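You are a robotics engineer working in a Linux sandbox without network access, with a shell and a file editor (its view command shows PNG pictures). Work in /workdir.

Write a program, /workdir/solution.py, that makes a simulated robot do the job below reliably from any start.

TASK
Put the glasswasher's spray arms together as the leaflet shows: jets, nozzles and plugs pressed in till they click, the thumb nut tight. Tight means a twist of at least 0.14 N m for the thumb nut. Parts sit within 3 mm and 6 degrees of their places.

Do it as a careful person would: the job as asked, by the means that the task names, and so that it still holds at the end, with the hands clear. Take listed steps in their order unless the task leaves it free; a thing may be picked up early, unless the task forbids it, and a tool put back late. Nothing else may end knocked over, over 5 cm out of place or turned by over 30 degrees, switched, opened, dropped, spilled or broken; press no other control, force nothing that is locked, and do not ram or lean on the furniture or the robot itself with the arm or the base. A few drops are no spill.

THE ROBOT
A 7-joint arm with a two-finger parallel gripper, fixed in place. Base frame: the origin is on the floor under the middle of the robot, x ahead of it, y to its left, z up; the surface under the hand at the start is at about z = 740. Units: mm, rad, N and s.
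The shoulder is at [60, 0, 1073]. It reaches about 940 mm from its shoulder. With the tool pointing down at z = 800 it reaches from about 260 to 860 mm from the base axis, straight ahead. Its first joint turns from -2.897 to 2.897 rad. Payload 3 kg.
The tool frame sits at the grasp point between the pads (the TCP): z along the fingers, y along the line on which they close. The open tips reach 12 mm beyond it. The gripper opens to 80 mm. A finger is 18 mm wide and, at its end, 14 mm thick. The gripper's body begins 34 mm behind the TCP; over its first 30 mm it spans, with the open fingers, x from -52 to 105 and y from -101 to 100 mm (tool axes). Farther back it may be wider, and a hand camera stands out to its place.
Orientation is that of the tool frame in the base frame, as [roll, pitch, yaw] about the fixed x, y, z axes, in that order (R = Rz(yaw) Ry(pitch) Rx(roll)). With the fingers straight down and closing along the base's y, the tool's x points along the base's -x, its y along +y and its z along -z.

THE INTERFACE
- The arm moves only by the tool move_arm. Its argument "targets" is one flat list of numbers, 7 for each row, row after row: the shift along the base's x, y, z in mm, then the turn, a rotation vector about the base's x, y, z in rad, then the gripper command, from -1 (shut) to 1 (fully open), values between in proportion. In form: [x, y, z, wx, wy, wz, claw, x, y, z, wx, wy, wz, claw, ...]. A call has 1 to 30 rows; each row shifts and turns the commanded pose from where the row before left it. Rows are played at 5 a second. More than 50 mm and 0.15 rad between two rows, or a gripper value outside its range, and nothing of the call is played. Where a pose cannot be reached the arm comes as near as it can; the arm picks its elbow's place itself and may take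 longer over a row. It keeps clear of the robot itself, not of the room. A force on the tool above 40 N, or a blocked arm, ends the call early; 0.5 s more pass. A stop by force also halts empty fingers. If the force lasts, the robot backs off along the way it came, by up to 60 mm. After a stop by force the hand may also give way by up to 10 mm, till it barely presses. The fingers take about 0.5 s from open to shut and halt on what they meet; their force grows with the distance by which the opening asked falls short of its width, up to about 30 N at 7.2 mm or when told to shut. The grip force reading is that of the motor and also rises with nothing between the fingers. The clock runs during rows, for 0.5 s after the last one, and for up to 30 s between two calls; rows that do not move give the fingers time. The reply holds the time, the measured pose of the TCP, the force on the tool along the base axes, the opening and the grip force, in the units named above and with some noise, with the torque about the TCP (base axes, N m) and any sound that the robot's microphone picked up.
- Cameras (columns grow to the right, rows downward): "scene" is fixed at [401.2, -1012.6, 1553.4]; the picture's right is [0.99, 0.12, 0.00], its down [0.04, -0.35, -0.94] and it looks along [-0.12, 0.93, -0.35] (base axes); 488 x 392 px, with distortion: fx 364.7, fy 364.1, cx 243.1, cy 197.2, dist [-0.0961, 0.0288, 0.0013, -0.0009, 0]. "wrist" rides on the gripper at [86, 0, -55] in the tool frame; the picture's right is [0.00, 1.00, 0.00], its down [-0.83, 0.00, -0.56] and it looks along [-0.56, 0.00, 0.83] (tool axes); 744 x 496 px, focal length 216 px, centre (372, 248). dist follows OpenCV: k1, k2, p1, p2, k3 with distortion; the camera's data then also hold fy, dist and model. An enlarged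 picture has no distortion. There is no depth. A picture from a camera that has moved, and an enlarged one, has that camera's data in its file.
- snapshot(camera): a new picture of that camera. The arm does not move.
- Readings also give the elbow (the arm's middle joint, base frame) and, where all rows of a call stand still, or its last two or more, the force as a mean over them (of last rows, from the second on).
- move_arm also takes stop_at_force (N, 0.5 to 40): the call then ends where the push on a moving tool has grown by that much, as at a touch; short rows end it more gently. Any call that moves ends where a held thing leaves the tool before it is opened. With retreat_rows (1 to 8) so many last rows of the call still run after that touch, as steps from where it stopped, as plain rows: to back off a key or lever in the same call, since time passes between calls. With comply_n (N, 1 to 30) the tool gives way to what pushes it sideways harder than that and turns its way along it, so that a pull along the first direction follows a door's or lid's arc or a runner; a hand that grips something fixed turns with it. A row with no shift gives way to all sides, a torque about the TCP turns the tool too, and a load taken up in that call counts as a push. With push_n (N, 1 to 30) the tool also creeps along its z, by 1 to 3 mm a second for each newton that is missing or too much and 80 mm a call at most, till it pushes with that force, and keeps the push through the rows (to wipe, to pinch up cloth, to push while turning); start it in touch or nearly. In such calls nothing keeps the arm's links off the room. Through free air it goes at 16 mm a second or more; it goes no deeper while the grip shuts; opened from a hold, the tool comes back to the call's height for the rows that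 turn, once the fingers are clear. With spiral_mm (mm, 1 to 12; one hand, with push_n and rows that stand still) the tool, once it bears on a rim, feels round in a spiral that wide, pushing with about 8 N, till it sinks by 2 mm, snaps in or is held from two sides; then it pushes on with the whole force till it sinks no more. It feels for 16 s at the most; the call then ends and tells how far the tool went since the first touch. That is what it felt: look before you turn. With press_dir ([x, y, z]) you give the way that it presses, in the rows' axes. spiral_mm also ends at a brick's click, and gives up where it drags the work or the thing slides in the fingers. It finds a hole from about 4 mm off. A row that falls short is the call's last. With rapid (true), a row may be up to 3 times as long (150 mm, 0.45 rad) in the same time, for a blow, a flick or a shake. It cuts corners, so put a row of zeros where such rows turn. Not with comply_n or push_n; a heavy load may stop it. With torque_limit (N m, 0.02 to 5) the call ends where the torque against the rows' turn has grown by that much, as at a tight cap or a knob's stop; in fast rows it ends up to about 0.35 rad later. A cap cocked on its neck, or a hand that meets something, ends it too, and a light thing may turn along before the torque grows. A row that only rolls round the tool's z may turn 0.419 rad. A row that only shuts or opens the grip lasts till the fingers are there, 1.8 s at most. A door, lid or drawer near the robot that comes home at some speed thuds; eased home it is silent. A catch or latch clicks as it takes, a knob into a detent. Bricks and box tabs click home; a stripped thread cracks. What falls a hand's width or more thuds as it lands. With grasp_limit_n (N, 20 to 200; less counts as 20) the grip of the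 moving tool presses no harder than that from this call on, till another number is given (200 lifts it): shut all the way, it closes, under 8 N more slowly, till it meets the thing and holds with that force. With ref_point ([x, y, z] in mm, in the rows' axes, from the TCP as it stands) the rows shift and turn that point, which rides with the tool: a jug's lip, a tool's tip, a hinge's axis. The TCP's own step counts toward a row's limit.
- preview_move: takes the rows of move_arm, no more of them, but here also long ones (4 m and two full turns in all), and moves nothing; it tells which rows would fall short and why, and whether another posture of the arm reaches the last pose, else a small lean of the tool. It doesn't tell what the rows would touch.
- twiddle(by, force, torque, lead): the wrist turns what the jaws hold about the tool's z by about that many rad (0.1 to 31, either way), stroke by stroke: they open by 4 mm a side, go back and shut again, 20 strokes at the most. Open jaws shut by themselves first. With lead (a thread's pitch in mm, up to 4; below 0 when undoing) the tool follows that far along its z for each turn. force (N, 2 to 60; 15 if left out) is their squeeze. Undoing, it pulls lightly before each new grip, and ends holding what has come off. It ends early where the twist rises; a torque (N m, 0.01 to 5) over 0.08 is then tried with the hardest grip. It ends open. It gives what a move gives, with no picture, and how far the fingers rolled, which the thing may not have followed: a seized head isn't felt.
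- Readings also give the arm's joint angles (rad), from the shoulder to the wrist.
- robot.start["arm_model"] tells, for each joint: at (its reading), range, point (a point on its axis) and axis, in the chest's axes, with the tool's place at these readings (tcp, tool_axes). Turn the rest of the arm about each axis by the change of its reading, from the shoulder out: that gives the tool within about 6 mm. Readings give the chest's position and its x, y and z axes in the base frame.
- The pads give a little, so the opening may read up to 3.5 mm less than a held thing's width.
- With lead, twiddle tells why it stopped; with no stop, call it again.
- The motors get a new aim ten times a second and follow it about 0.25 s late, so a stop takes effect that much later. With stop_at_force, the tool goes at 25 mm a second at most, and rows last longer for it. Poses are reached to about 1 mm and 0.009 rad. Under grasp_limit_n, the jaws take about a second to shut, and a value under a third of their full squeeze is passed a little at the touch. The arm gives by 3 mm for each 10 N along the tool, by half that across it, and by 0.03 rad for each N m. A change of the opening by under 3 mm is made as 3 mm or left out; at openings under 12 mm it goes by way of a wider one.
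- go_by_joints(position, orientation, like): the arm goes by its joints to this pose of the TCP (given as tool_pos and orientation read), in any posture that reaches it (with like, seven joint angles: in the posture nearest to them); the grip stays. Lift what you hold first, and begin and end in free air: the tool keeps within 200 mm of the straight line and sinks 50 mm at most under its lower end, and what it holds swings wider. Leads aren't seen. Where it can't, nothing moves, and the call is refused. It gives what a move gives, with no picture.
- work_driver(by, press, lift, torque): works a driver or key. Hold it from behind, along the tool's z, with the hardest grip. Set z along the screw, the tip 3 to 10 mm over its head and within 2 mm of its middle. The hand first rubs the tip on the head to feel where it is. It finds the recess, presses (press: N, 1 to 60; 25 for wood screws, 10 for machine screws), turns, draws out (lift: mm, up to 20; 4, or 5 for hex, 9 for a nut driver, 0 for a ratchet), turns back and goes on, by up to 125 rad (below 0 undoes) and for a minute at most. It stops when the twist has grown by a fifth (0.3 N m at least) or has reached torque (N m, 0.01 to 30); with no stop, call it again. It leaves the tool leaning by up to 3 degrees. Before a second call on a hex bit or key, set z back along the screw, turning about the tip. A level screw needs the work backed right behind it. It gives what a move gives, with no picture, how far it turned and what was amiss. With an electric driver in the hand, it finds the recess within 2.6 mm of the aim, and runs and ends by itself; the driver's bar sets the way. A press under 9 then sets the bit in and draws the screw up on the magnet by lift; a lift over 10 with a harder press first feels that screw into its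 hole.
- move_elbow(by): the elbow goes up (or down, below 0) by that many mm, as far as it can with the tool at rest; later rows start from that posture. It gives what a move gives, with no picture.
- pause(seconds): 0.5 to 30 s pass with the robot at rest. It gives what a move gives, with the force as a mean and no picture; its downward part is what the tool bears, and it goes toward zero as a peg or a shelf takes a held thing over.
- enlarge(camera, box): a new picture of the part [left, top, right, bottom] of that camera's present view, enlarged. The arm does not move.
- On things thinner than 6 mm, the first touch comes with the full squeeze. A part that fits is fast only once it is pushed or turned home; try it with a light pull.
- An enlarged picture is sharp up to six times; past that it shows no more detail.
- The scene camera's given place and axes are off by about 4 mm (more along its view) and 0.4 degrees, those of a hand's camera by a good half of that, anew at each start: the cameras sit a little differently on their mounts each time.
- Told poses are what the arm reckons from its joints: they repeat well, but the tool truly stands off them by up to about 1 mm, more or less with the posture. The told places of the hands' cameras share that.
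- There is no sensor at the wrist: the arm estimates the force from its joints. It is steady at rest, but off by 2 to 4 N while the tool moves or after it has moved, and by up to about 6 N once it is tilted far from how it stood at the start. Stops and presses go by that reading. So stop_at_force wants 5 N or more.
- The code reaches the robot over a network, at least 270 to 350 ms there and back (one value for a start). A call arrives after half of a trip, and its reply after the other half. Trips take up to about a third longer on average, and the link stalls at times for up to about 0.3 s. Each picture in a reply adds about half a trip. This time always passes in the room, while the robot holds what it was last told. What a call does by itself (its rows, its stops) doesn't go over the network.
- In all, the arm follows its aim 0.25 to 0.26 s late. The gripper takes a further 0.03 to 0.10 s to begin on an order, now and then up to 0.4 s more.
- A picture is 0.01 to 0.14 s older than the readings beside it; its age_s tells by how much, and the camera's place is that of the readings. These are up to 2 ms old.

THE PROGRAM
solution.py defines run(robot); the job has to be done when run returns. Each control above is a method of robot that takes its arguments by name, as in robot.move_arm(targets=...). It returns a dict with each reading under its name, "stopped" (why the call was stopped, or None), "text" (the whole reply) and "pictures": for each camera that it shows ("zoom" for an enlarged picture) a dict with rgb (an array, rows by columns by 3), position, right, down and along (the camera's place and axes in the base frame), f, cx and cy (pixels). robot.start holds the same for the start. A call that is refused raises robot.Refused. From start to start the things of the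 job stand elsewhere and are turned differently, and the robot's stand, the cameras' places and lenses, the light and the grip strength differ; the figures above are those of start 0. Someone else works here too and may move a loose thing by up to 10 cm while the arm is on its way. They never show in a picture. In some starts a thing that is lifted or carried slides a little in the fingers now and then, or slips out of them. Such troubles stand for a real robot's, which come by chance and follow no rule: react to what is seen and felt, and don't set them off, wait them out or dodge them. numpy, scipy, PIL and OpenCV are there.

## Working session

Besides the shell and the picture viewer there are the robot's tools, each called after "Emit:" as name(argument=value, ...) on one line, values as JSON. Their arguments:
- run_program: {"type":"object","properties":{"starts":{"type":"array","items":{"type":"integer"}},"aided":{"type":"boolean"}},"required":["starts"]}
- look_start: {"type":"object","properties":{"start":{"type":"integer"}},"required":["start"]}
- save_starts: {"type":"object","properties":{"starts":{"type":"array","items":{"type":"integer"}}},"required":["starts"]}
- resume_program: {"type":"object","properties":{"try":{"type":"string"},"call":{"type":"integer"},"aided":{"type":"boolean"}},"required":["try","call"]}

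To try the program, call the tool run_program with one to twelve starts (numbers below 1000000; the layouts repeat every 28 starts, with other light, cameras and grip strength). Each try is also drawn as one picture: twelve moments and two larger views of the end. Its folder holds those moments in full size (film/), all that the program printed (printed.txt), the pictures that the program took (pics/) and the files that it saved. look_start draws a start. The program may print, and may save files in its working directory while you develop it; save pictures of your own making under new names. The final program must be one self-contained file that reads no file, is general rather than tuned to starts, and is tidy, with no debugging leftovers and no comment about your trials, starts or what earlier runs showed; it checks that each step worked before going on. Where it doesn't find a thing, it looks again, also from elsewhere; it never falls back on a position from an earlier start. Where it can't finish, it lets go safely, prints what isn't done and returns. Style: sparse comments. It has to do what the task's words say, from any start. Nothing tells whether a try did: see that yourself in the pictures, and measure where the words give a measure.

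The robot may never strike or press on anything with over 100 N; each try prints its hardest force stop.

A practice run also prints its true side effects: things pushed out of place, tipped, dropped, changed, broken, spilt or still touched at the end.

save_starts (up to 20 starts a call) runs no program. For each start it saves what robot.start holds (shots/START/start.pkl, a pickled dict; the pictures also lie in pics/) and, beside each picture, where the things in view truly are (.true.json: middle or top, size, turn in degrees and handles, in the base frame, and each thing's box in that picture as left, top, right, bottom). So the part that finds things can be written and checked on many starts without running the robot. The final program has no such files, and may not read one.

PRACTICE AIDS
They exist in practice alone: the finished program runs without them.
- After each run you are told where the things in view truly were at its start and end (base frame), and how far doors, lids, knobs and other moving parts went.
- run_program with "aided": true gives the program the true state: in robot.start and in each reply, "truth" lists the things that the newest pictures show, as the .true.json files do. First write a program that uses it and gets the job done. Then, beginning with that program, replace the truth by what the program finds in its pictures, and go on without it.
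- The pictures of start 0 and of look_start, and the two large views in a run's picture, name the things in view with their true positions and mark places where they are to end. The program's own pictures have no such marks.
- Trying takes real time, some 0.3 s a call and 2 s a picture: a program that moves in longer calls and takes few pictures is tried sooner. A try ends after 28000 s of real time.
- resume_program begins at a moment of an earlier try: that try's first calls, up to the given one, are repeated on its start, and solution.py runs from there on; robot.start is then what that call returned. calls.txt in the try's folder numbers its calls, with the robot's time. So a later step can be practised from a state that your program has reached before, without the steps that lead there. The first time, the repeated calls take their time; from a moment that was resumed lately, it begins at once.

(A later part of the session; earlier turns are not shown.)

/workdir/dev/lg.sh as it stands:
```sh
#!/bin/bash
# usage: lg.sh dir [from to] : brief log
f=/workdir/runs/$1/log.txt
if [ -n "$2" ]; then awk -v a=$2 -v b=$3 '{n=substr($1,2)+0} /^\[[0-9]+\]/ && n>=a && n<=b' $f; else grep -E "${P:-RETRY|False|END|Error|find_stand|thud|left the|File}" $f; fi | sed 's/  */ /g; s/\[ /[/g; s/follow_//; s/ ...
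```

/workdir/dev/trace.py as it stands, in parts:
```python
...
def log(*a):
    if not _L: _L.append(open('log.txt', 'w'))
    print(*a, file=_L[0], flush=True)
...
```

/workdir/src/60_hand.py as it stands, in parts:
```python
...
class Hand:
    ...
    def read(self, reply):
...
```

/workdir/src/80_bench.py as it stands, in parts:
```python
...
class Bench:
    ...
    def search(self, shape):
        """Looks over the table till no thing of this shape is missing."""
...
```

View /workdir/runs/024_start40/film.png

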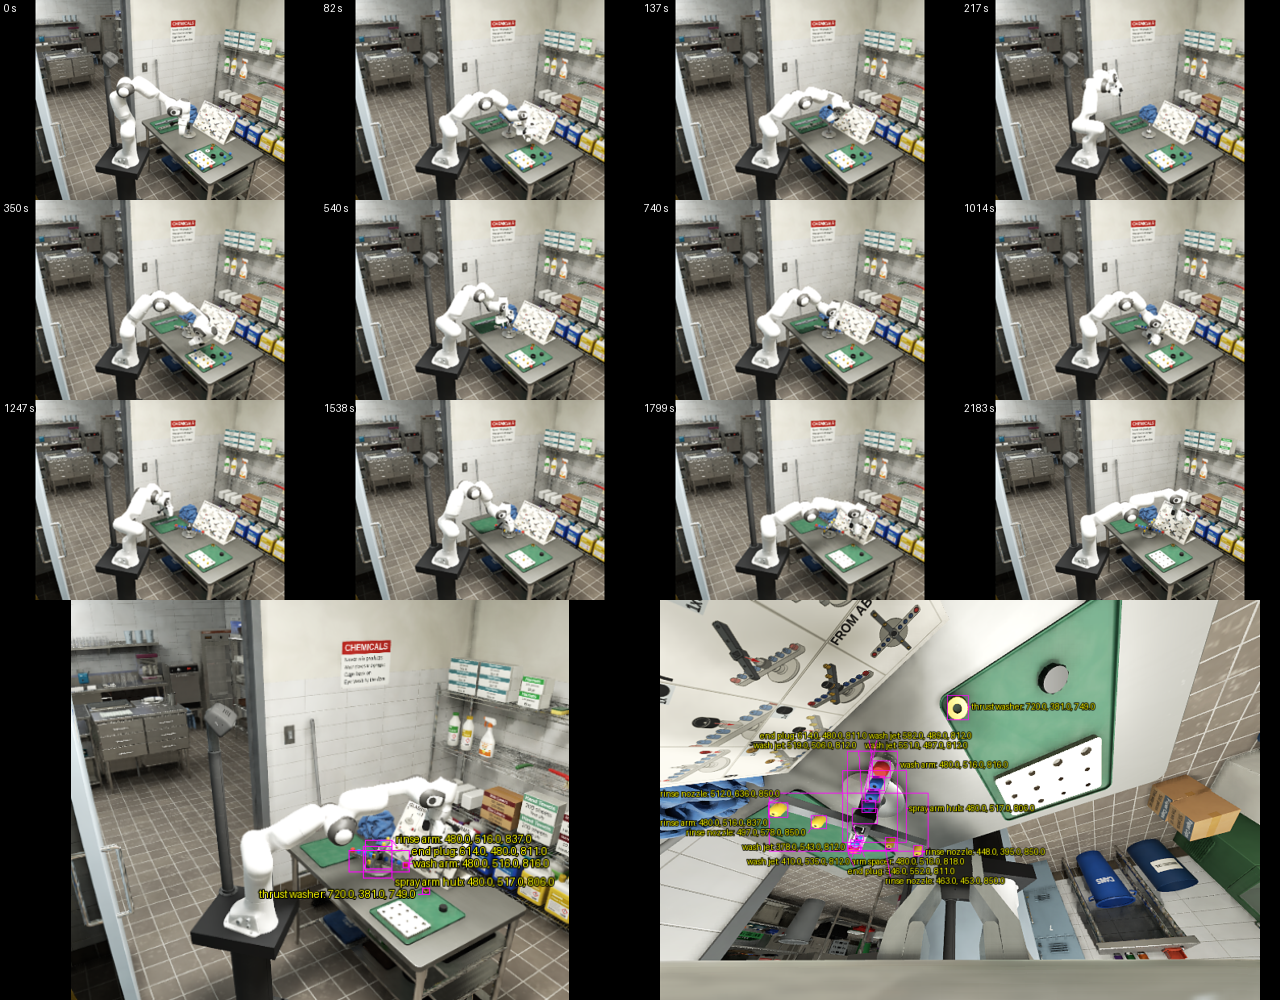

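```bash
cd /workdir; cat > dev/st.py <<'EOF'
import re,sys,numpy as np
np.set_printoptions(precision=1,suppress=True,linewidth=200)
num=lambda s:np.array([float(x) for x in re.findall(r'-?\d+\.?\d*(?:e-?\d+)?',s)])
for d in sys.argv[1:]:
    L=open(f'/workdir/runs/{d}/log.txt').read().split('\n'); cal=[l for l in L if 'survey:' in l][0]
    D={'pf':[],'ring':[]}; kind=None
    for l in L:
        if 'next_plan:' in l and '=====' in l: kind='pf' if re.search('jet|plug|nozzle',l) else 'ring'
        if 'look_past_load:' in l: D[kind].append(num(l.split(' d[')[1].split(']')[0]))
    print(d[4:],'cal',num(cal.split('cal')[1].split(']')[0]),cal.split('rack')[1][:6],'pf',np.median(D['pf'],0),np.std(D['pf'],0),'ring',np.median(D['ring'],0))
EOF
python3 dev/st.py 024_start{40..51}; grep -h "lower_in: False" -B12 runs/024_start{42,43,45,46,47}/log.txt | grep -E "next_plan|lower_in" | sed 's/  */ /g; s/===== //' | cut -c1-170; W=200 dev/lg.sh 024_start50 775 808
```

```text
start40 cal [-1.   1.9 -1.   0.  -0.2  3.9]  s0.68 pf [-0.1 -0.3 -0.4] [1.  0.5 1.1] ring [ 1.2 -0.4 -0.3]
start41 cal [ 0.   0.2  0.4 -1.5  0.6  4.4]  s0.89 pf [-0.1 -0.   0.1] [1.5 0.5 0.5] ring [-0.8  0.5  0.5]
[274] next_plan: clock 561.8 wash jet [629. 125.4 752.3] t0 s0.95 cost 0.52 w21 tilts 12/12 held [-7. 0. 14.] lift 1.0 seat [-73. 0.] at [479. 690. 808.] 
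[291] lower_in: False (0, 0) height 4.9 F[-1. -1.6 2. ] 
[162] next_plan: clock 315.6 wash jet [288.5 606.4 752.4] t0 s0.96 cost 0.42 w21 tilts 12/12 held [-1. 0. 14.] lift 3.0 seat [-40. 0.] at [ 40. 552. 808.] 
[181] lower_in: False (0, 0) height 8.9 F[0.4 0.8 2.6] 
[66] next_plan: clock 139.4 wash jet [441.4 708.8 752.4] t0 s0.97 cost 0.44 w21 tilts 12/12 held [-7. 0. 14.] lift 1.0 seat [40. 0.] at [ 81. 579. 809.] 
[85] lower_in: False (0, 0) height 7.0 F[-1.3 -0.2 2. ] 
[163] next_plan: clock 300.8 wash jet [401.9 472.8 757.5] t0 s0.96 cost 0.43 w21 tilts 0/0 held [ 6. 0. 16.] lift 1.0 seat [-40. 0.] at [ 41. 510. 808.] 
[182] lower_in: False (0, 0) height 6.2 F[-1.6 -1.7 4.1] 
[188] lower_in: False (2.5, 0) height 7.3 F[-0.5 -1.2 3.2] 
[65] next_plan: clock 142.9 wash jet [718.5 41.5 749.7] t89 s0.93 cost 1.74 w21 tilts -5/84 held [-9. 0. 7.] lift 3.0 seat [-73. 0.] at [295. 419. 807.] 
[84] lower_in: False (0, 0) height 8.6 F[-0.4 0.7 1.7] 
[90] lower_in: False (2.5, 0) height 9.4 F[0.1 1.4 0.8] 
[469] next_plan: clock 965.0 end plug [817.3 211.2 748.1] t0 s0.97 cost 0.24 w24 tilts 0/0 held [ 0. 0. 14.] lift 1.0 seat [139. 0.] at [493. 497. 807.] 
[489] lower_in: False (0, 0) height 7.1 F[-1.9 0.1 2.6] 
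[167] next_plan: clock 353.0 wash jet [511.4 607.7 752.3] t0 s0.95 cost 0.40 w21 tilts 0/0 held [ 3. 0. 13.] lift 3.0 seat [40. 0.] at [ 1. 660. 807.] 
[186] lower_in: False (0, 0) height 7.4 F[-0.9 -2.9 13.1] 
[239] next_plan: clock 469.3 wash jet [520.5 526.1 752.2] t0 s0.97 cost 0.12 w21 tilts 0/0 held [ 0. 0. 14.] lift 1.0 seat [106. 0.] at [-55. 694. 807.] 
[256] lower_in: False (0, 0) height 6.3 F[ 1.8 -3.5 2.6] 
[781] scan: [-150.31 568.11 743.3 ] 70 new: [thumb nut [-151.1 567.9 743.1] t0 s0.58] gone: [] 
[781] next_plan: clock 1458.6 thumb nut [-151.1 567.9 743.1] t0 s0.58 cost 0.02 w34 tilts 0/0 held [0. 0. 16.] lift 0.7 seat [0. 0.] at [98. 605. 854.] 
[784] loose: True d[0.11 0. -0.16] a0.0 s0.60 
[786] loose: True d[-0.13 1. -0.79] a0.0 s0.59 
[790] take: w34.9 
[792] load: d[-1.46 -0.69 1.16] r0.0 s0.90 
[792] stand: True d[0.01 -0.02 0.57] r[0.05 0.13 0.11] s0.79 
[795] load: d[-1.25 -0.56 0.94] r0.0 s0.90 
[795] stand: True d[-0.17 0.05 0.37] r[0.07 0.08 -0.05] s0.78 
[797] read: [98.3 603.9 885.5] F[0.2 -0.7 1.6] w34.6 TOUCH
[798] lower_in: True (0, 0) height 14.0 F[0.7 -1.8 4.8] 
[799] read: [97.4 605.1 882. ] F[-0.7 -1.5 2.2] w7.3 the grip shut on nothing [heard: thud] 
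[800] read: [99.3 603.4 881.1] F[-0.2 -0.4 -0.9] w14.2 
[801] read: [99.4 603. 881.4] F[2.2 -1.2 -0.5] w14.2 
[802] read: [99.4 603.6 881.1] F[-0.8 -0.9 -0.1] w14.2 it turns too hard, or the strokes slip, at about 0.13 N m 
[803] read: [99.8 603.6 881.3] F[0.8 -0.4 -0.2] w14.4 
[803] screw_down: clock: 1758.3 | tool_pos: [99.8, 603.6, 881.3] | orientation: [-3.134, -0.018, 2.414] | force: [0.8, -0.4, -0.2] | mean force: [0.9, -0.22, -0.87] | moment: [-0.01, 0.23, -0.12] | wi
[807] stand: True d[1.4 -0.54 -1.14] r[-0.22 -0.05 -0.4 ] s0.72 
[807] seated: True thumb nut [100.4 603.7 854.4] t0 s0.42 d[0.36 -0.79 0.29] Traceback (most recent call last):
  File "/workdir/dev/st.py", line 9, in <module>
    if 'look_past_load:' in l: D[kind].append(num(l.split(' d[')[1].split(']')[0]))
                                                  ~~~~~~~~~~~~~~^^^
IndexError: list index out of range
```

```bash
cd /workdir; wc -l src/*; cat src/10_head.py src/20_kin.py src/30_view.py src/40_shape.py
```

```text
   67 src/10_head.py
   79 src/20_kin.py
  104 src/30_view.py
  151 src/40_shape.py
   86 src/45_parts.py
   93 src/50_fit.py
  108 src/55_shade.py
  162 src/60_hand.py
  198 src/70_find.py
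  151 src/75_plan.py
  206 src/80_bench.py
  151 src/85_choose.py
  346 src/90_job.py
 1902 total
"""Assembles the glasswasher's spray arms with the wrist camera and the gripper."""
import itertools
from types import SimpleNamespace

import cv2
import numpy as np
from scipy import ndimage
from scipy.spatial.transform import Rotation

UP = np.array([0.0, 0.0, 1.0])
CAMERA_AT = np.array([86.0, 0.0, -55.0])
CAMERA_AXES = np.array([[0.0, -0.829, -0.559], [1.0, 0.0, 0.0], [0.0, -0.559, 0.829]])


def unit(v):
    v = np.asarray(v, float)
    return v / (np.linalg.norm(v, axis=-1, keepdims=True) + 1e-12)


def norm(v):
    return np.linalg.norm(v, axis=-1)


def rot(v):
    return Rotation.from_rotvec(v).as_matrix()


def rotvec(m):
    return Rotation.from_matrix(m).as_rotvec()


def rot_z(a):
    return rot(np.multiply.outer(a, UP))


def heading(a):
    return np.stack([np.cos(a), np.sin(a), 0 * np.asarray(a, float)], -1)


def bearing(v):
    v = np.asarray(v)
    return np.arctan2(v[..., 1], v[..., 0])


def wrap(a, period=2 * np.pi):
    return (a + period / 2) % period - period / 2


def at_height(p, z):
    return np.array([p[0], p[1], z], float)


def frame_about(axis):
    side = unit(np.cross(axis, UP if abs(axis[2]) < 0.9 else [1.0, 0.0, 0.0]))
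    return np.column_stack([side, np.cross(axis, side), axis])


def turn_onto(a, b):
    """The least rotation that takes the direction a to b."""
    return rot(unit(np.cross(a, b)) * np.arccos(np.clip(a @ b, -1, 1)))


def tool_frame(yaw, tilt=0.0):
    """Fingers down with the camera facing yaw; a positive tilt raises the camera."""
    return rot_z(yaw) @ rot(np.multiply.outer(tilt, [0.0, 1.0, 0.0])) @ np.diag([-1.0, 1.0, -1.0])


MAST, HEAD = np.array([-174.0, 186.0]), np.array([-115.0, 175.0, 1550.0])


class Kinematics:
    """Forward and inverse kinematics of the arm, for many postures at once."""

    def __init__(self, start):
        model = start["arm_model"]
        axes, origin = np.array(start["chest axes"]).T, np.array(start["chest position"])
        self.points = np.array(model["point"]) @ axes.T + origin
        self.axes = unit(np.array(model["axis"]) @ axes.T)
        self.tcp = axes @ model["tcp"] + origin
        self.tool = Rotation.from_matrix(axes @ np.array(model["tool_axes"]).T).as_matrix()
        self.zero = np.array(model["at"])
        self.low, self.high = np.array(model["range"]).T
        self.cross = np.cross(np.eye(3), self.axes[:, None, :])
        self.shoulder = self.points[0]

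    def forward(self, q):
        d = (np.atleast_2d(q) - self.zero)[..., None, None]
        turns = np.eye(3) + np.sin(d) * self.cross + (1 - np.cos(d)) * (self.cross @ self.cross)
        R, t = np.broadcast_to(np.eye(3), (len(d), 3, 3)), np.zeros((len(d), 3))
        points, axes = [], []
        for i in range(7):
            points.append(R @ self.points[i] + t)
            axes.append(R @ self.axes[i])
            R = R @ turns[:, i]
            t = points[-1] - R @ self.points[i]
        return R @ self.tcp + t, R @ self.tool, np.stack(points, 1), np.stack(axes, 1)

    def linearise(self, q, p, R):
        here, frame, points, axes = self.forward(q)
        jac = np.concatenate([np.cross(axes, here[:, None] - points) / 400, axes], 2)
        return np.hstack([(p - here) / 400, rotvec(R @ frame.transpose(0, 2, 1))]), jac

    def solve(self, p, R, seed, steps=25, swivel=None):
        """Postures that reach the poses, and whether they do; with swivel the elbow is steered too."""
        q = np.array(np.broadcast_to(seed, (len(p), 7)))
        for k in range(steps):
            error, jac = self.linearise(q, p, R)
            flat = jac.transpose(0, 2, 1)
            inverse = jac @ np.linalg.inv(flat @ jac + (2e-3 if k < steps - 4 else 2e-4) * np.eye(6))
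            move = inverse @ error[..., None]
            if swivel is not None and k < steps - 4:
                pull = np.maximum(self.low + 0.5 - q, 0) - np.maximum(q - self.high + 0.5, 0)
                pull[:, 2] -= 0.5 * (q[:, 2] - swivel)
                move += 0.5 * (np.eye(7) - inverse @ flat) @ pull[..., None]
            move = move[..., 0]
            move /= np.maximum(1, np.abs(move).max(1, keepdims=True) / 0.5)
            q = np.clip(q + move, self.low + 0.03, self.high - 0.03)
        return q, norm(self.linearise(q, p, R)[0]) < 0.004

    def postures(self, p, R):
        """Elbow-up postures for the poses."""
        azimuth = bearing(p - self.shoulder)
        side = R[:, :, 1]
        spin = wrap(bearing(side) - np.pi / 2 - azimuth - 0.78) + 0.78
        seed = np.tile([0.0, 0.3, 0.0, 1.8, 0.0, 1.0, 0.0], (len(p), 1))
        seed[:, 0], seed[:, 6] = azimuth, np.clip(-spin, self.low[6] + 0.2, self.high[6] - 0.2)
        q, reached = self.solve(p, R, seed, swivel=0.0)
        for swivel in (0.35, 0.7, 1.05):
            tight = reached & (self.own_room(q) < 15)
            if tight.any():
                q[tight], reached[tight] = self.solve(p[tight], R[tight], q[tight], swivel=swivel)
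        return q, reached & (self.own_room(q) > 0)

    def own_room(self, q):
        """Spare distance from the forearm to the robot's mast and head."""
        joints = self.forward(q)[2]
        limb = np.linspace(joints[:, 3], joints[:, 5], 8, axis=1)
        return np.minimum(norm(limb[..., :2] - MAST) - 110, norm(limb - HEAD) - 210).min(1)

    def ease(self, q):
        """Room to the nearest joint limit, and distance from a singular posture."""
        jac = self.linearise(q, np.zeros(3), np.eye(3))[1]
        room = np.minimum(q - self.low, self.high - q).min(1)
        return room, np.linalg.svd(jac, compute_uv=False)[:, -1]


class Lens:
    """What is learned about the wrist camera: its colour cast and its mounting error."""

    def __init__(self):
        self.gain = np.ones(3, np.float32)
        self.error = np.zeros(6)


class View:
    """A wrist picture with its calibrated geometry and its colour maps."""

    def __init__(self, picture, lens):
        self.lens, self.raw, self.maps = lens, np.asarray(picture["rgb"]), {}
        told = np.column_stack([picture["right"], picture["down"], picture["along"]])
        self.told = np.array(picture["position"], float), Rotation.from_matrix(told).as_matrix()
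        self.f, self.centre = picture["f"], np.array([picture["cx"], picture["cy"]]) - 0.5
        self.size = np.array(self.raw.shape[1::-1])
        self.blocked = np.zeros(self.raw.shape[:2], np.uint8)
        self.mount(lens.error)

    def mount(self, error):
        self.eye = self.told[0] + self.told[1] @ error[3:]
        self.axes = self.told[1] @ rot(error[:3] / 200)

    def depth(self, points):
        return (points - self.eye) @ self.axes[:, 2]

    def project(self, points):
        local = (points - self.eye) @ self.axes
        return self.centre + self.f * local[..., :2] / np.maximum(local[..., 2:], 1.0)

    def sees(self, points):
        uv = self.project(points)
        inside = ((uv > 2) & (uv < self.size - 3)).all(-1)
        cell = np.clip(uv, 0, self.size - 1).astype(int)
        return inside & (self.blocked[cell[..., 1], cell[..., 0]] == 0)

    def hide(self, things, margin):
        for thing in things:
            for block in thing.shape.blocks + margin * np.array([0, 0, 0, 1, 1, 1, 0]):
                outline = self.project(thing.world(skin([block], 6.0 if block[6] else 1000.0)))
                cv2.fillConvexPoly(self.blocked, cv2.convexHull(np.clip(outline, -30000, 30000).astype(np.int32)), 1)

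    def map(self, name):
        if name not in self.maps:
            if name == "rgb":
                gain = self.lens.gain
                self.maps[name] = cv2.GaussianBlur(np.minimum(self.raw * gain, 255 * gain.min()), (0, 0), 0.8)
            elif name == "free":
                self.maps[name] = (self.blocked == 0).astype(np.float32)
            else:
                self.maps[name] = COLOUR_MAPS[name](*np.moveaxis(self.map("rgb"), -1, 0)).astype(np.float32)
        return self.maps[name]

    def sample(self, name, uv):
        flat = np.reshape(uv, (-1, 2)).T[::-1]
        image = np.atleast_3d(self.map(name))
        values = [ndimage.map_coordinates(image[..., k], flat, order=1, mode="nearest") for k in range(image.shape[2])]
        return np.stack(values, -1).reshape(uv.shape[:-1] + (-1,))

    def flatten(self, name, grid, z):
        """The named map as it lies on the level plane z."""
        plane = np.column_stack([grid.step * grid.axes[:, 0], grid.step * grid.axes[:, 1],
                                 at_height(grid.corner, z) - self.eye])
        inner = np.array([[self.f, 0, self.centre[0]], [0, self.f, self.centre[1]], [0, 0, 1]])
        flat = cv2.warpPerspective(self.map(name), inner @ self.axes.T @ plane, grid.shape[::-1],
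                                   flags=cv2.INTER_LINEAR | cv2.WARP_INVERSE_MAP)
        along = self.axes[:, 2] @ plane
        behind = along[0] * np.arange(grid.shape[1]) + along[1] * np.arange(grid.shape[0])[:, None] + along[2] < 1
        flat[behind] = 0
        return flat


class Grid:
    """A level raster round a middle, for flattened pictures."""

    def __init__(self, middle, half, step, yaw=0.0):
        half = np.broadcast_to(half, 2)
        self.step, self.axes, self.yaw = step, rot_z(yaw), yaw
        self.corner = at_height(middle, 0) - self.axes[:, :2] @ half
        self.shape = tuple(int(2 * h / step) + 1 for h in half[::-1])

    def world(self, cell, z):
        return self.corner + self.step * np.asarray(cell, float) @ self.axes[:, :2].T + np.multiply.outer(z, UP)

    def cell(self, points):
        return (points - self.corner) @ self.axes[:, :2] / self.step


def ramp(x, low, high):
    return np.clip((x - low) / (high - low), 0, 1)


COLOUR_MAPS = {
    "grey": lambda r, g, b: (r + g + b) / 3,
    "white": lambda r, g, b: ramp(np.minimum(np.minimum(r, g), b), 0.55, 0.85),
    "black": lambda r, g, b: ramp(np.maximum(np.maximum(r, g), b), 0.85, 0.6) * ramp(np.ptp([r, g, b], axis=0) / (g + 0.2), 0.22, 0.12),
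    "green": lambda r, g, b: ramp((g - r) / (g + 0.1), 0.12, 0.28) * ramp((g - b) / (g + 0.1), 0.0, 0.1),
    "blue": lambda r, g, b: np.maximum(b - np.maximum(r, g), 0) * 3,
    "red": lambda r, g, b: np.maximum(r - g - np.abs(g - b) - 0.03, 0) * 2,
    "yellow": lambda r, g, b: np.maximum(np.minimum(r, g) - b - 0.2 * np.maximum(r - g, 0) - 0.03, 0) * 2.5,
}


class Shape:
    """A rigid form as rounded blocks (for contact and hiding) and edge elements (for seeing)."""

    def __init__(self, spacing=3.0):
        self.spacing, self.colour, self.profile = spacing, None, None
        self.blocks = np.zeros((0, 7))
        self.edges = np.zeros((0, 4, 3))
        self.creases = np.zeros(0, bool)

    def block(self, half, radius, low, high, at=(0, 0)):
        half = np.broadcast_to(half, 2)
        self.blocks = np.vstack([self.blocks, [*at, (low + high) / 2, *half, (high - low) / 2, radius]])
        return self

    def _add(self, points, tangents, first, second, crease):
        rows = np.stack(np.broadcast_arrays(points, tangents, first, second), -2).reshape(-1, 4, 3)
        self.edges = np.concatenate([self.edges, rows])
        self.creases = np.r_[self.creases, np.full(len(rows), crease)]

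    def _loop(self, core, radius, at):
        count = max(4, int(np.pi * radius / 2 / self.spacing + 0.5)) if radius else 0
        points, normals = [], []
        for k, signs in enumerate([(1, 1), (-1, 1), (-1, -1), (1, -1)]):
            corner = np.r_[np.multiply(core, signs) + at, 0]
            arc = heading((k + (np.arange(count) + 0.5) / max(count, 1)) * np.pi / 2)
            out, length = heading((k + 1) * np.pi / 2), 2 * core[k % 2]
            steps = int(length / self.spacing + 0.5)
            run = np.outer((np.arange(steps) + 0.5) * length / max(steps, 1), np.cross(UP, out))
            points += [corner + radius * arc, corner + radius * out + run]
            normals += [arc, np.tile(out, (steps, 1))]
        return np.vstack(points), np.vstack(normals)

    def sweep(self, profile, core=(0, 0), creases=(), at=(0, 0)):
        """Edges of a (radius, height) profile, bottom to top, swept round a rectangle or a point."""
        profile = np.array(profile, float)
        steps = unit(np.diff(profile, axis=0))
        faces = np.vstack([[0, -1], steps[:, ::-1] * [1, -1], [0, 1]])
        for k, (radius, height) in enumerate(profile):
            a, b = faces[k], faces[k + 1]
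            if a[0] * b[1] - a[1] * b[0] > 1e-6:
                points, out = self._loop(core, radius, at)
                self._add(points + height * UP, np.cross(UP, out), a[0] * out + a[1] * UP,
                          b[0] * out + b[1] * UP, k in creases)
        if not any(core):
            angles = np.arange(48) * np.pi / 24
            out = heading(angles)
            for start, end, step, face in zip(profile, profile[1:], steps, faces[1:]):
                count = int(norm(end - start) / self.spacing + 0.5) if step[1] > 0.5 else 0
                for radius, height in start + np.outer((np.arange(count) + 0.5) / max(count, 1), end - start):
                    sides = [face[0] * heading(angles + d) + face[1] * UP for d in (-np.pi / 48, np.pi / 48)]
                    self._add(radius * out + height * UP + np.r_[at, 0], step[0] * out + step[1] * UP, *sides, False)
        return self

    def hole(self, radius, height, core=(0, 0), at=(0, 0)):
        points, out = self._loop(core, radius, at)
        self._add(points + height * UP, np.cross(UP, out), UP, -out, True)
        return self

    def keep(self, wanted):
        chosen = wanted(self.edges[:, 0])
        self.edges, self.creases = self.edges[chosen], self.creases[chosen]
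        return self


class Thing:
    """A shape at a pose."""

    def __init__(self, shape, pos, R=None):
        self.shape, self.pos = shape, np.array(pos, float)
        self.R = np.eye(3) if R is None else np.array(R)
        self.support, self.views = 0.0, []

    @property
    def axis(self):
        return self.R[:, 2]

    @property
    def yaw(self):
        return bearing(self.R[:, 0])

    def world(self, local):
        return self.pos + np.asarray(local, float) @ self.R.T

    def local(self, points):
        return (points - self.pos) @ self.R

    def moved(self, pos, R):
        return Thing(self.shape, pos + R @ self.pos, R @ self.R)

    def copy(self):
        return Thing(self.shape, self.pos, self.R)

    def corners(self, margin=0.0):
        signs = np.array([[x, y, z] for x in (-1, 1) for y in (-1, 1) for z in (-1, 1)])
        blocks = self.shape.blocks[:, None]
        return self.world(blocks[..., :3] + signs * (blocks[..., 3:6] + margin)).reshape(-1, 3)

    def distance(self, points):
        local = self.local(points).astype(np.float32)
        best = np.full(local.shape[:-1], np.inf, np.float32)
        for x, y, z, hx, hy, hz, radius in self.shape.blocks.tolist():
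            dx, dy = np.abs(local[..., 0] - x) - (hx - radius), np.abs(local[..., 1] - y) - (hy - radius)
            side = np.hypot(np.maximum(dx, 0), np.maximum(dy, 0)) + np.minimum(np.maximum(dx, dy), 0) - radius
            dz = np.abs(local[..., 2] - z) - hz
            best = np.minimum(best, np.hypot(np.maximum(side, 0), np.maximum(dz, 0))
                              + np.minimum(np.maximum(side, dz), 0))
        return best


def merged(parts):
    """One shape from things that stand square to its axes."""
    shape = Shape()
    for part in parts:
        blocks, edges = part.shape.blocks.copy(), part.shape.edges @ part.R.T
        blocks[:, :3], blocks[:, 3:6] = part.world(blocks[:, :3]), blocks[:, 3:6] @ np.abs(part.R.T)
        edges[:, 0] += part.pos
        shape.blocks, shape.edges = np.vstack([shape.blocks, blocks]), np.concatenate([shape.edges, edges])
        shape.creases = np.r_[shape.creases, part.shape.creases]
    return shape


def distance_to(things, points, cap):
    """Signed distance from each point to the nearest thing, up to cap."""
    flat = points.reshape(-1, 3)
    best = np.full(len(flat), cap, np.float32)
    low, high = flat.min(0, initial=1e9), flat.max(0, initial=-1e9)
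    for thing in things:
        corners = thing.corners()
        start, end = corners.min(0) - cap, corners.max(0) + cap
        if (start < high).all() and (end > low).all():
            near = np.flatnonzero(flat[:, 2] < end[2])
            near = near[((flat[near] > start) & (flat[near] < end)).all(1)]
            best[near] = np.minimum(best[near], thing.distance(flat[near]))
    return best.reshape(points.shape[:-1])


def skin(blocks, spacing):
    """Points over the surface of rounded blocks."""
    found = []
    for *middle, hx, hy, hz, radius in blocks:
        half = np.array([hx, hy, hz])
        lines = [np.linspace(-h, h, int(np.ceil(2 * h / spacing)) + 1) for h in half]
        points = np.stack(np.meshgrid(*lines), -1).reshape(-1, 3)
        points = points[(np.abs(points) > half - 1e-6).any(1)]
        core = np.clip(points[:, :2], radius - half[:2], half[:2] - radius)
        out = points[:, :2] - core
        points[:, :2] = core + unit(out) * np.minimum(norm(out), radius)[:, None]
        found.append(points + middle)
    return np.vstack(found)
```

```bash
cd /workdir; cat src/45_parts.py src/50_fit.py src/55_shade.py
```

```text
TABLE_Z, TRAY_Z, RACK_Z = 739.3, 743.3, 757.3
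STEM = 9.0


def push_fit(name, colour, radius, height, bevel, top, stem, tip, orifice):
    """A jet, plug or nozzle: the origin is at its shoulder, z runs toward its head."""
    shape = Shape(2.5).sweep([(radius, 0), (radius, height - bevel), (top, height)])
    shape.block(radius, radius, 0, height - bevel).block(top, top, 0, height)
    shape.block(stem, stem, 2 - STEM, 1).block(tip, tip, -STEM, 1)
    shape.profile = [(0, -STEM), (tip, -STEM), (stem, 2 - STEM), (stem, 0), (radius, 0), (radius, height - bevel),
                     (top, height), (0, height)]
    shape.name, shape.radius, shape.low, shape.high, shape.band = name, radius, -STEM, height, (0, height - bevel)
    shape.colour, shape.orifice, shape.stem = colour, orifice, stem
    return shape


def ring(name, colour, radius, height, bore):
    shape = Shape(2.0).block(radius, radius, 0, height).sweep([(radius, 0), (radius, height)], creases=[1])
    if bore:
        shape.hole(bore, height)
    shape.name, shape.radius, shape.low, shape.high, shape.band = name, radius, 0.0, height, (0, height)
    shape.colour, shape.bore = colour, bore
    return shape


JET = push_fit("wash jet", "blue", 10.5, 16, 3, 8.2, 6, 4.3, 3.3)
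PLUG = push_fit("end plug", "red", 12, 15, 2.2, 10, 8, 6.5, 0)
NOZZLE = push_fit("rinse nozzle", "yellow", 8.5, 18, 3, 6.1, 4, 2.5, 1.9)
BUSH = ring("bearing bush", "white", 20, 12, 7.4)
SPACER = ring("arm spacer", "black", 22, 20, 15.9)
WASHER = ring("thrust washer", "yellow", 17, 10, 7.4)
NUT = ring("thumb nut", "black", 17, 21, 0)

WASH_ARM = Shape().block((156, 18), 13, 0, 20).block(11, 1, 0, 54).block(9, 0, 0, 56)
WASH_ARM.sweep([(2, 20), (2, 54), (0, 56)], (9, 9), [2]).keep(lambda p: p[:, 2] > 30).hole(0, 56, (7.4, 7.4))
WASH_ARM.sweep([(13, 0), (13, 20)], (143, 5), [1])
WASH_ARM.name, WASH_ARM.deck = "wash arm", 20.0
WASH_ARM.holes = {x * s: 8.3 if x > 120 else 6.3 for x in (40, 73, 106, 139) for s in (-1, 1)}
RINSE_ARM = Shape().block((142, 11), 6, 0, 17).block(20, 6, 0, 18)
RINSE_ARM.sweep([(6, 0), (6, 17)], (136, 5), [1]).keep(lambda p: np.abs(p[:, 0]) > 21)
RINSE_ARM.sweep([(6, 0), (6, 18)], (14, 14), [1]).keep(lambda p: (np.abs(p[:, 1]) > 11.5) | (np.abs(p[:, 0]) > 21))
RINSE_ARM.hole(0, 18, (11.4, 11.4))
RINSE_ARM.name, RINSE_ARM.deck = "rinse arm", 17.0
RINSE_ARM.holes = {x * s: 4.3 for x in (65, 125) for s in (-1, 1)}
for spray_arm in (WASH_ARM, RINSE_ARM):
    for along, size in spray_arm.holes.items():
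        spray_arm.hole(size, spray_arm.deck, at=(along, 0))

HUB = Shape().block(70, 70, 0, 12).block(22, 22, 0, 36).block(7, 7, 0, 116).block(4, 4, 0, 132)
HUB.sweep([(70, 0), (70, 12), (25, 14), (21, 36)], creases=[1, 3]).hole(25, 14)
HUB.sweep([(7, 36), (7, 114.5), (5, 116)], creases=[1]).sweep([(3.7, 117), (3.7, 131), (3, 132)])
HUB.name = "hub"
SPINDLE_TIP = 132.0
STACK = {BUSH: 36.0, WASH_ARM: 48.0, SPACER: 68.0, RINSE_ARM: 88.0, WASHER: 106.0, NUT: 116.0}
KIT = {WASH_ARM: 1, RINSE_ARM: 1, BUSH: 1, SPACER: 1, WASHER: 1, NUT: 1, JET: 6, PLUG: 2, NOZZLE: 4}
ARMS = (WASH_ARM, RINSE_ARM)

TRAY = Shape(5.0).block((125, 170), 16, 0, 4).sweep([(16, 0), (16, 10.5)], (109, 154))
for sign in (-1, 1):
    TRAY.block((113, 1.6), 0, 0, 11, (0, sign * 168.4)).block((1.6, 158), 0, 0, 11, (sign * 123.4, 0))
    TRAY.block(4.5, 4.5, 0, 11, (sign * 118.5, 163.5)).block(4.5, 4.5, 0, 11, (sign * 118.5, -163.5))
RACK = Shape().block((100, 65), 8, -14, 0).sweep([(8, -0.1), (8, 0)], (92, 57)).keep(lambda p: p[:, 2] > -0.05)
RACK.holes = np.array([[50.0 * column - 75, 45 * row - 45, 0] for column in range(4) for row in range(3)])
RACK.bores = np.array([6.8 if x < 0 else 8.8 if y > 0 else 4.8 for x, y, _ in RACK.holes])
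for (x, y, _), size in zip(RACK.holes, RACK.bores):
    RACK.hole(size, 0, at=(x, y))
RACK_IN_TRAY = np.array([0.0, -80.0, RACK_Z - TABLE_Z])
LEAFLET = Shape(8.0).block((215, 160), 0, -30, 0, (0, 155))
LEAFLET_LEAN = 0.55
TABLE = Thing(Shape().block(3000, 0, -100, 0), [0, 0, TABLE_Z])


def fingers(opening):
    shape = Shape()
    for side in (-1, 1):
        for inner, outer, half, low, high in ((0, 14.3, 9, -6, 12), (0, 19, 10, -13, -6), (2, 24.5, 10.5, -34, -13)):
            shape.block((half, (outer - inner) / 2), 0, low, high, (0, side * (opening / 2 + (inner + outer) / 2)))
    return shape


HAND = Shape().block((21, 101), 6, -50, -34).block((31, 102), 10, -105, -50).block((14, 30), 0, -82, -44, (-38, 0))
HAND.block((25, 14), 0, -105, -72, (55, 0))
HAND_FRONT = Shape().block((19, 400), 0, -60, -37)
HAND_SKIN = np.vstack([skin(HAND.blocks, 11.0), CAMERA_AT + skin([[0, 0, -12.5, 14, 13, 12.5, 0]], 7.0) @ CAMERA_AXES.T])


def visible_edges(thing, view, others=()):
    """World points, tangents and outward directions of the thing's edges that the view shows."""
    edges = thing.shape.edges
    rays = thing.local(view.eye) - edges[:, 0]
    facing = (edges[:, 2:] * rays[:, None]).sum(-1) > 0
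    edges = edges[(facing[:, 0] != facing[:, 1]) | (thing.shape.creases & facing.any(1))]
    points = thing.world(edges[:, 0])
    inside = view.sees(points)
    edges, points = edges[inside], points[inside]
    if len(points):
        steps = np.array([2.5, 5, 8, 12, 17, 23, 30, 40, 52])
        march = points[:, None] + unit(view.eye - points)[:, None] * steps[:, None]
        clear = distance_to([thing, *others], march, 1.0).min(1) > -0.3
        edges, points = edges[clear], points[clear]
    return points, edges[:, 1] @ thing.R.T, (edges[:, 2] + edges[:, 3]) @ thing.R.T


def match_edges(thing, view, reach, others=()):
    """For each shown edge: its point, the normal of its sight plane, the picture's offset (mm) and its weight."""
    points, tangents, outward = visible_edges(thing, view, others)
    if len(points) < 4:
        return np.zeros((0, 3)), np.zeros((0, 3)), np.zeros(0), np.zeros(0), np.zeros(0)
    normals = unit(np.cross(points - view.eye, tangents))
    normals *= np.where((normals * outward).sum(1) < 0, -1, 1)[:, None]
    uv, along = view.project(points), unit(view.project(points + 0.1 * tangents) - view.project(points))
    across = along[:, ::-1] * [1, -1]
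    scale = ((view.project(points + 0.1 * normals) - uv) * across).sum(1) * 10
    across, scale = across * np.sign(scale)[:, None], np.abs(scale) + 1e-6
    span = np.maximum(reach * scale, 2.0)
    ticks = np.linspace(-1, 1, 2 * int(np.clip(span.mean(), 4, 16)) + 1)
    line = uv[:, None] + (span[:, None] * ticks)[..., None] * across[:, None]
    gap = (np.maximum(1.0, span * (ticks[1] - ticks[0]))[:, None] * across)[:, None]
    inner, outer = view.sample("rgb", line - gap), view.sample("rgb", line + gap)
    contrast = norm(inner - outer) / (0.02 + 0.02 * norm(inner + outer))
    best = np.argmax(np.sqrt(np.maximum(contrast, 0)) * (1 - 0.4 * ticks ** 2), 1)
    rows, middle = np.arange(len(best)), np.clip(best, 1, len(ticks) - 2)
    a, b, c = (contrast[rows, middle + k] for k in (-1, 0, 1))
    shift = np.clip((c - a) / np.maximum(4 * b - 2 * a - 2 * c, 1e-6), -1, 1)
    offset = (ticks[middle] + shift * (ticks[1] - ticks[0])) * span / scale
    return points, normals, offset, ramp(b, 0.4, 1.2) * (best == middle), 1 / scale


def fit(thing, views, reaches, slack, others=(), axes=np.eye(3), anchor=None):
    """Moves the thing onto its edges in the views; slack is the prior spread in mm and rad along axes."""
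    anchor = anchor or Thing(thing.shape, thing.pos, thing.R)
    turn = np.kron(np.eye(2), axes)
    prior = turn @ np.diag(1 / np.square(slack)) @ turn.T
    support = 0.0
    for reach in reaches:
        matches = [match_edges(thing, view, reach, others) for view in views]
        points, normals, offset, weight, pixel = (np.concatenate(m) for m in zip(*matches))
        if len(points) < 12:
            support = 0.0
            break
        jac = np.hstack([normals, np.cross(points - thing.pos, normals)])
        drift = np.r_[thing.pos - anchor.pos, rotvec(thing.R @ anchor.R.T)]
        noise, step = np.hypot(0.15, 0.4 * pixel), np.zeros(6)
        for width in (reach / 2, reach / 4, reach / 6):
            w = weight / (1 + ((offset - jac @ step) / np.maximum(width, noise)) ** 2) ** 2 / (3 * noise) ** 2
            step = np.linalg.solve(jac.T * w @ jac + prior, jac.T @ (w * offset) - prior @ drift)
        thing.pos, thing.R = thing.pos + step[:3], rot(step[3:]) @ thing.R
        support = np.mean(weight * (np.abs(offset - jac @ step) < 0.35 + 0.8 * pixel))
    thing.support = support
    return thing


def level(shift, lift=0.01, spin=1e-5, lean=1e-5):
    return np.array([shift, shift, lift, lean, lean, spin])


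def calibrate(lens, views, rack, others):
    """Finds the camera's mounting error from the rack as seen from several sides."""
    prior = np.diag(1 / np.square(np.r_[level(20, 0.5, 0.2, 0.003), 1.0, 1.0, 1.0, 3.0, 3.0, 3.0, 1.0]))
    start = Thing(rack.shape, at_height(rack.pos, RACK_Z), rack.R)
    for reach in (12, 10, 8, 6, 5, 4, 3, 2, 1.5, 1, 1):
        rows = []
        for view in views:
            points, normals, offset, weight, pixel = match_edges(rack, view, reach, others)
            camera = [np.cross(points - view.eye, normals) @ view.axes / 200, normals @ view.axes]
            rows.append(np.column_stack([normals, np.cross(points - rack.pos, normals), -np.hstack(camera), pixel,
                                         offset, weight, np.hypot(0.2, 0.3 * pixel)]))
        rows = np.vstack(rows)
        jac, (offset, weight, noise) = rows[:, :13], rows[:, 13:].T
        drift, step = np.r_[rack.pos - start.pos, rotvec(rack.R @ start.R.T), lens.error, 0], np.zeros(13)
        for width in (reach / 2, reach / 3, reach / 4):
            w = weight / (1 + ((offset - jac @ step) / np.maximum(width, 1.5 * noise)) ** 2) ** 2 / (6 * noise) ** 2
            step = np.linalg.solve(jac.T * w @ jac + prior, jac.T @ (w * offset) - prior @ drift)
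        rack.pos, rack.R, lens.error = rack.pos + step[:3], rot(step[3:6]) @ rack.R, lens.error + step[6:12]
        for view in views:
            view.mount(lens.error)
    rack.support = np.mean(weight * (np.abs(offset - jac @ step) < 2 * noise))


def head_middle(part):
    return part.world(sum(part.shape.band) / 2 * UP)


def cast(part, origins, rays):
    """Where rays meet a push-fit part: how far along, the outward normal, and the share of its colour."""
    (x, y, z), (dx, dy, dz) = (np.moveaxis(v, -1, 0).astype(np.float32) for v in (part.local(origins), rays @ part.R))
    flat, mixed, square = dx * dx + dy * dy, x * dx + y * dy, x * x + y * y
    depth, face = np.full(x.shape, np.inf, np.float32), np.zeros(x.shape, int)
    profile = part.shape.profile
    with np.errstate(all="ignore"):
        for k, ((r0, z0), (r1, z1)) in enumerate(zip(profile, profile[1:])):
            if z0 == z1:
                t = (z0 - z) / dz
                hit = square + t * (2 * mixed + t * flat) < max(r0, r1) ** 2
            else:
                slope = (r1 - r0) / (z1 - z0)
                r = r0 + slope * (z - z0)
                a, b = flat - (slope * dz) ** 2, mixed - slope * r * dz
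                t = (-b - np.sqrt(b * b - a * (square - r * r))) / a
                hit = np.abs(z + t * dz - (z0 + z1) / 2) < (z1 - z0) / 2
            hit &= t < depth
            depth, face = np.where(hit, t, depth), np.where(hit, k, face)
    solid = np.isfinite(depth)
    depth = np.where(solid, depth, 0)
    x, y = x + depth * dx, y + depth * dy
    radius = np.hypot(x, y) + 1e-6
    run, rise = np.moveaxis(unit(np.diff(profile, axis=0))[face], -1, 0)
    normals = np.stack([rise * x / radius, rise * y / radius, -run], -1) @ part.R.T
    return solid, depth, normals, solid & ~((face == len(profile) - 2) & (radius < part.shape.orifice))


class Window:
    """Small patches of some views round one place, against which a shaded push-fit part is fitted."""

    def __init__(self, shape, middle, views, others, step=1.2):
        lines = np.arange(-24, 24.01, step)
        square = np.stack(np.meshgrid(lines, lines), -1)
        jitter = np.random.default_rng(0).uniform(-0.3, 0.3, square.shape) * step
        depths = np.r_[-60:-24:4, -24:21:1.5, 21:140:7]
        alike = [thing for thing in others if thing.shape.colour == shape.colour]
        self.step, patches = step, []
        for view in views:
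            frame = frame_about(unit(middle - view.eye))
            spots = middle + square @ frame[:, :2].T
            wanted = view.sees(spots) & (norm(square) < 24.5)
            if wanted[norm(square) < 12].mean() > 0.25:
                rays = unit(spots - view.eye)
                march = spots[..., None, :] + rays[..., None, :] * depths[:, None]
                own = wanted & (distance_to(alike, march, 3.0).min(-1) > 2)
                cover = np.where(distance_to(others, march[:, :, :39], 1.0) < 0, depths[:39] - 0.7, 99.0).min(-1)
                seen = cv2.GaussianBlur(view.sample(shape.colour, view.project(spots))[..., 0], (0, 0), 0.7)
                blur = np.hypot(0.7, 1.2 * view.depth(middle) / view.f / step)
                strength = np.percentile(seen[norm(square) < 12], 75) + 0.15
                patches.append((frame, spots + jitter @ frame[:, :2].T, rays, wanted, own, cover, seen / strength, blur))
        self.count = len(patches)
        if patches:
            (self.frames, self.spots, self.rays, self.open, self.wanted, self.cover, self.seen,
             self.blurs) = map(np.array, zip(*patches))

    def compare(self, part):
        """The misfit of each pixel, and its slopes against shifts and turns of the part."""
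        solid, depth, normals, coloured = cast(part, self.spots, self.rays)
        rise = (self.spots[..., 2] + depth * self.rays[..., 2] - head_middle(part)[2]) / 10
        shading = np.stack([np.ones_like(rise), *np.moveaxis(normals, -1, 0), rise * (1 - normals[..., 2])], -1)
        layers = np.concatenate([coloured[..., None] * shading, np.stack([solid, depth], -1)], -1).astype(np.float32)
        layers = np.array([cv2.GaussianBlur(layer, (0, 0), blur) for layer, blur in zip(layers, self.blurs)])
        depth = layers[..., 6] / (layers[..., 5] + 1e-3)
        shown = self.wanted * ramp(self.cover - depth, -1, 1)
        basis = (layers[..., :5] * shown[..., None]).reshape(self.count, -1, 5)
        ridge = np.diag([1.0, 8, 8, 3, 3]) / self.step ** 2
        light = np.linalg.solve(basis.transpose(0, 2, 1) @ basis + ridge, basis.transpose(0, 2, 1)
                                @ self.seen.reshape(self.count, -1, 1) + ridge @ [[0.7], [0], [0], [0.2], [0.2]])
        drawn = (layers[..., :5] @ light[:, None])[..., 0]
        down, right = np.gradient(drawn, self.step, axis=(1, 2))
        frames = self.frames[:, None, None]
        slope = -shown[..., None] * (right[..., None] * frames[..., 0] + down[..., None] * frames[..., 1])
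        slope -= (slope * self.rays).sum(-1, keepdims=True) * frames[..., 2]
        lever = self.spots + depth[..., None] * self.rays - head_middle(part)
        misfit = self.seen * self.wanted - drawn * shown
        return misfit.ravel(), np.concatenate([slope, np.cross(lever, slope)], -1).reshape(-1, 6)

    def detail(self, patches):
        return np.sum((patches - 0.7 * ndimage.gaussian_filter(patches, 2.5 / self.step, axes=(1, 2))) ** 2)

    def fit(self, part, rounds, slack, axes=np.eye(3)):
        """Moves the part to where it explains most of its colour; that share is its support."""
        part.support = 0.0
        if not self.count:
            return part
        turn, drift = np.kron(np.eye(2), axes), np.zeros(6)
        prior = turn @ np.diag(1 / np.square(slack)) @ turn.T
        for _ in range(rounds):
            misfit, jac = self.compare(part)
            weighted = jac.T * (2 * self.step ** 2 / (1 + (misfit / 0.4) ** 2))
            spin = np.r_[0, 0, 0, 100 * part.axis]
            step = np.linalg.solve(weighted @ jac + prior + np.outer(spin, spin), 1.5 * weighted @ misfit - prior @ drift)
            step /= max(1, norm(step[:3]) / 4, norm(step[3:]) / 0.3)
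            middle, drift = head_middle(part), drift + step
            part.pos, part.R = middle + step[:3] + rot(step[3:]) @ (part.pos - middle), rot(step[3:]) @ part.R
        misfit = self.compare(part)[0].reshape(self.seen.shape)
        _, depth, _, coloured = cast(part, self.spots, self.rays)
        outline = coloured & self.open & (depth < self.cover)
        filled = (outline & self.wanted & (self.seen > 0.3)).sum() / (outline.sum() + 1)
        part.support = (1 - self.detail(misfit) / (self.detail(self.seen * self.wanted) + 1)) * ramp(filled, 0.15, 0.55)
        return part
```

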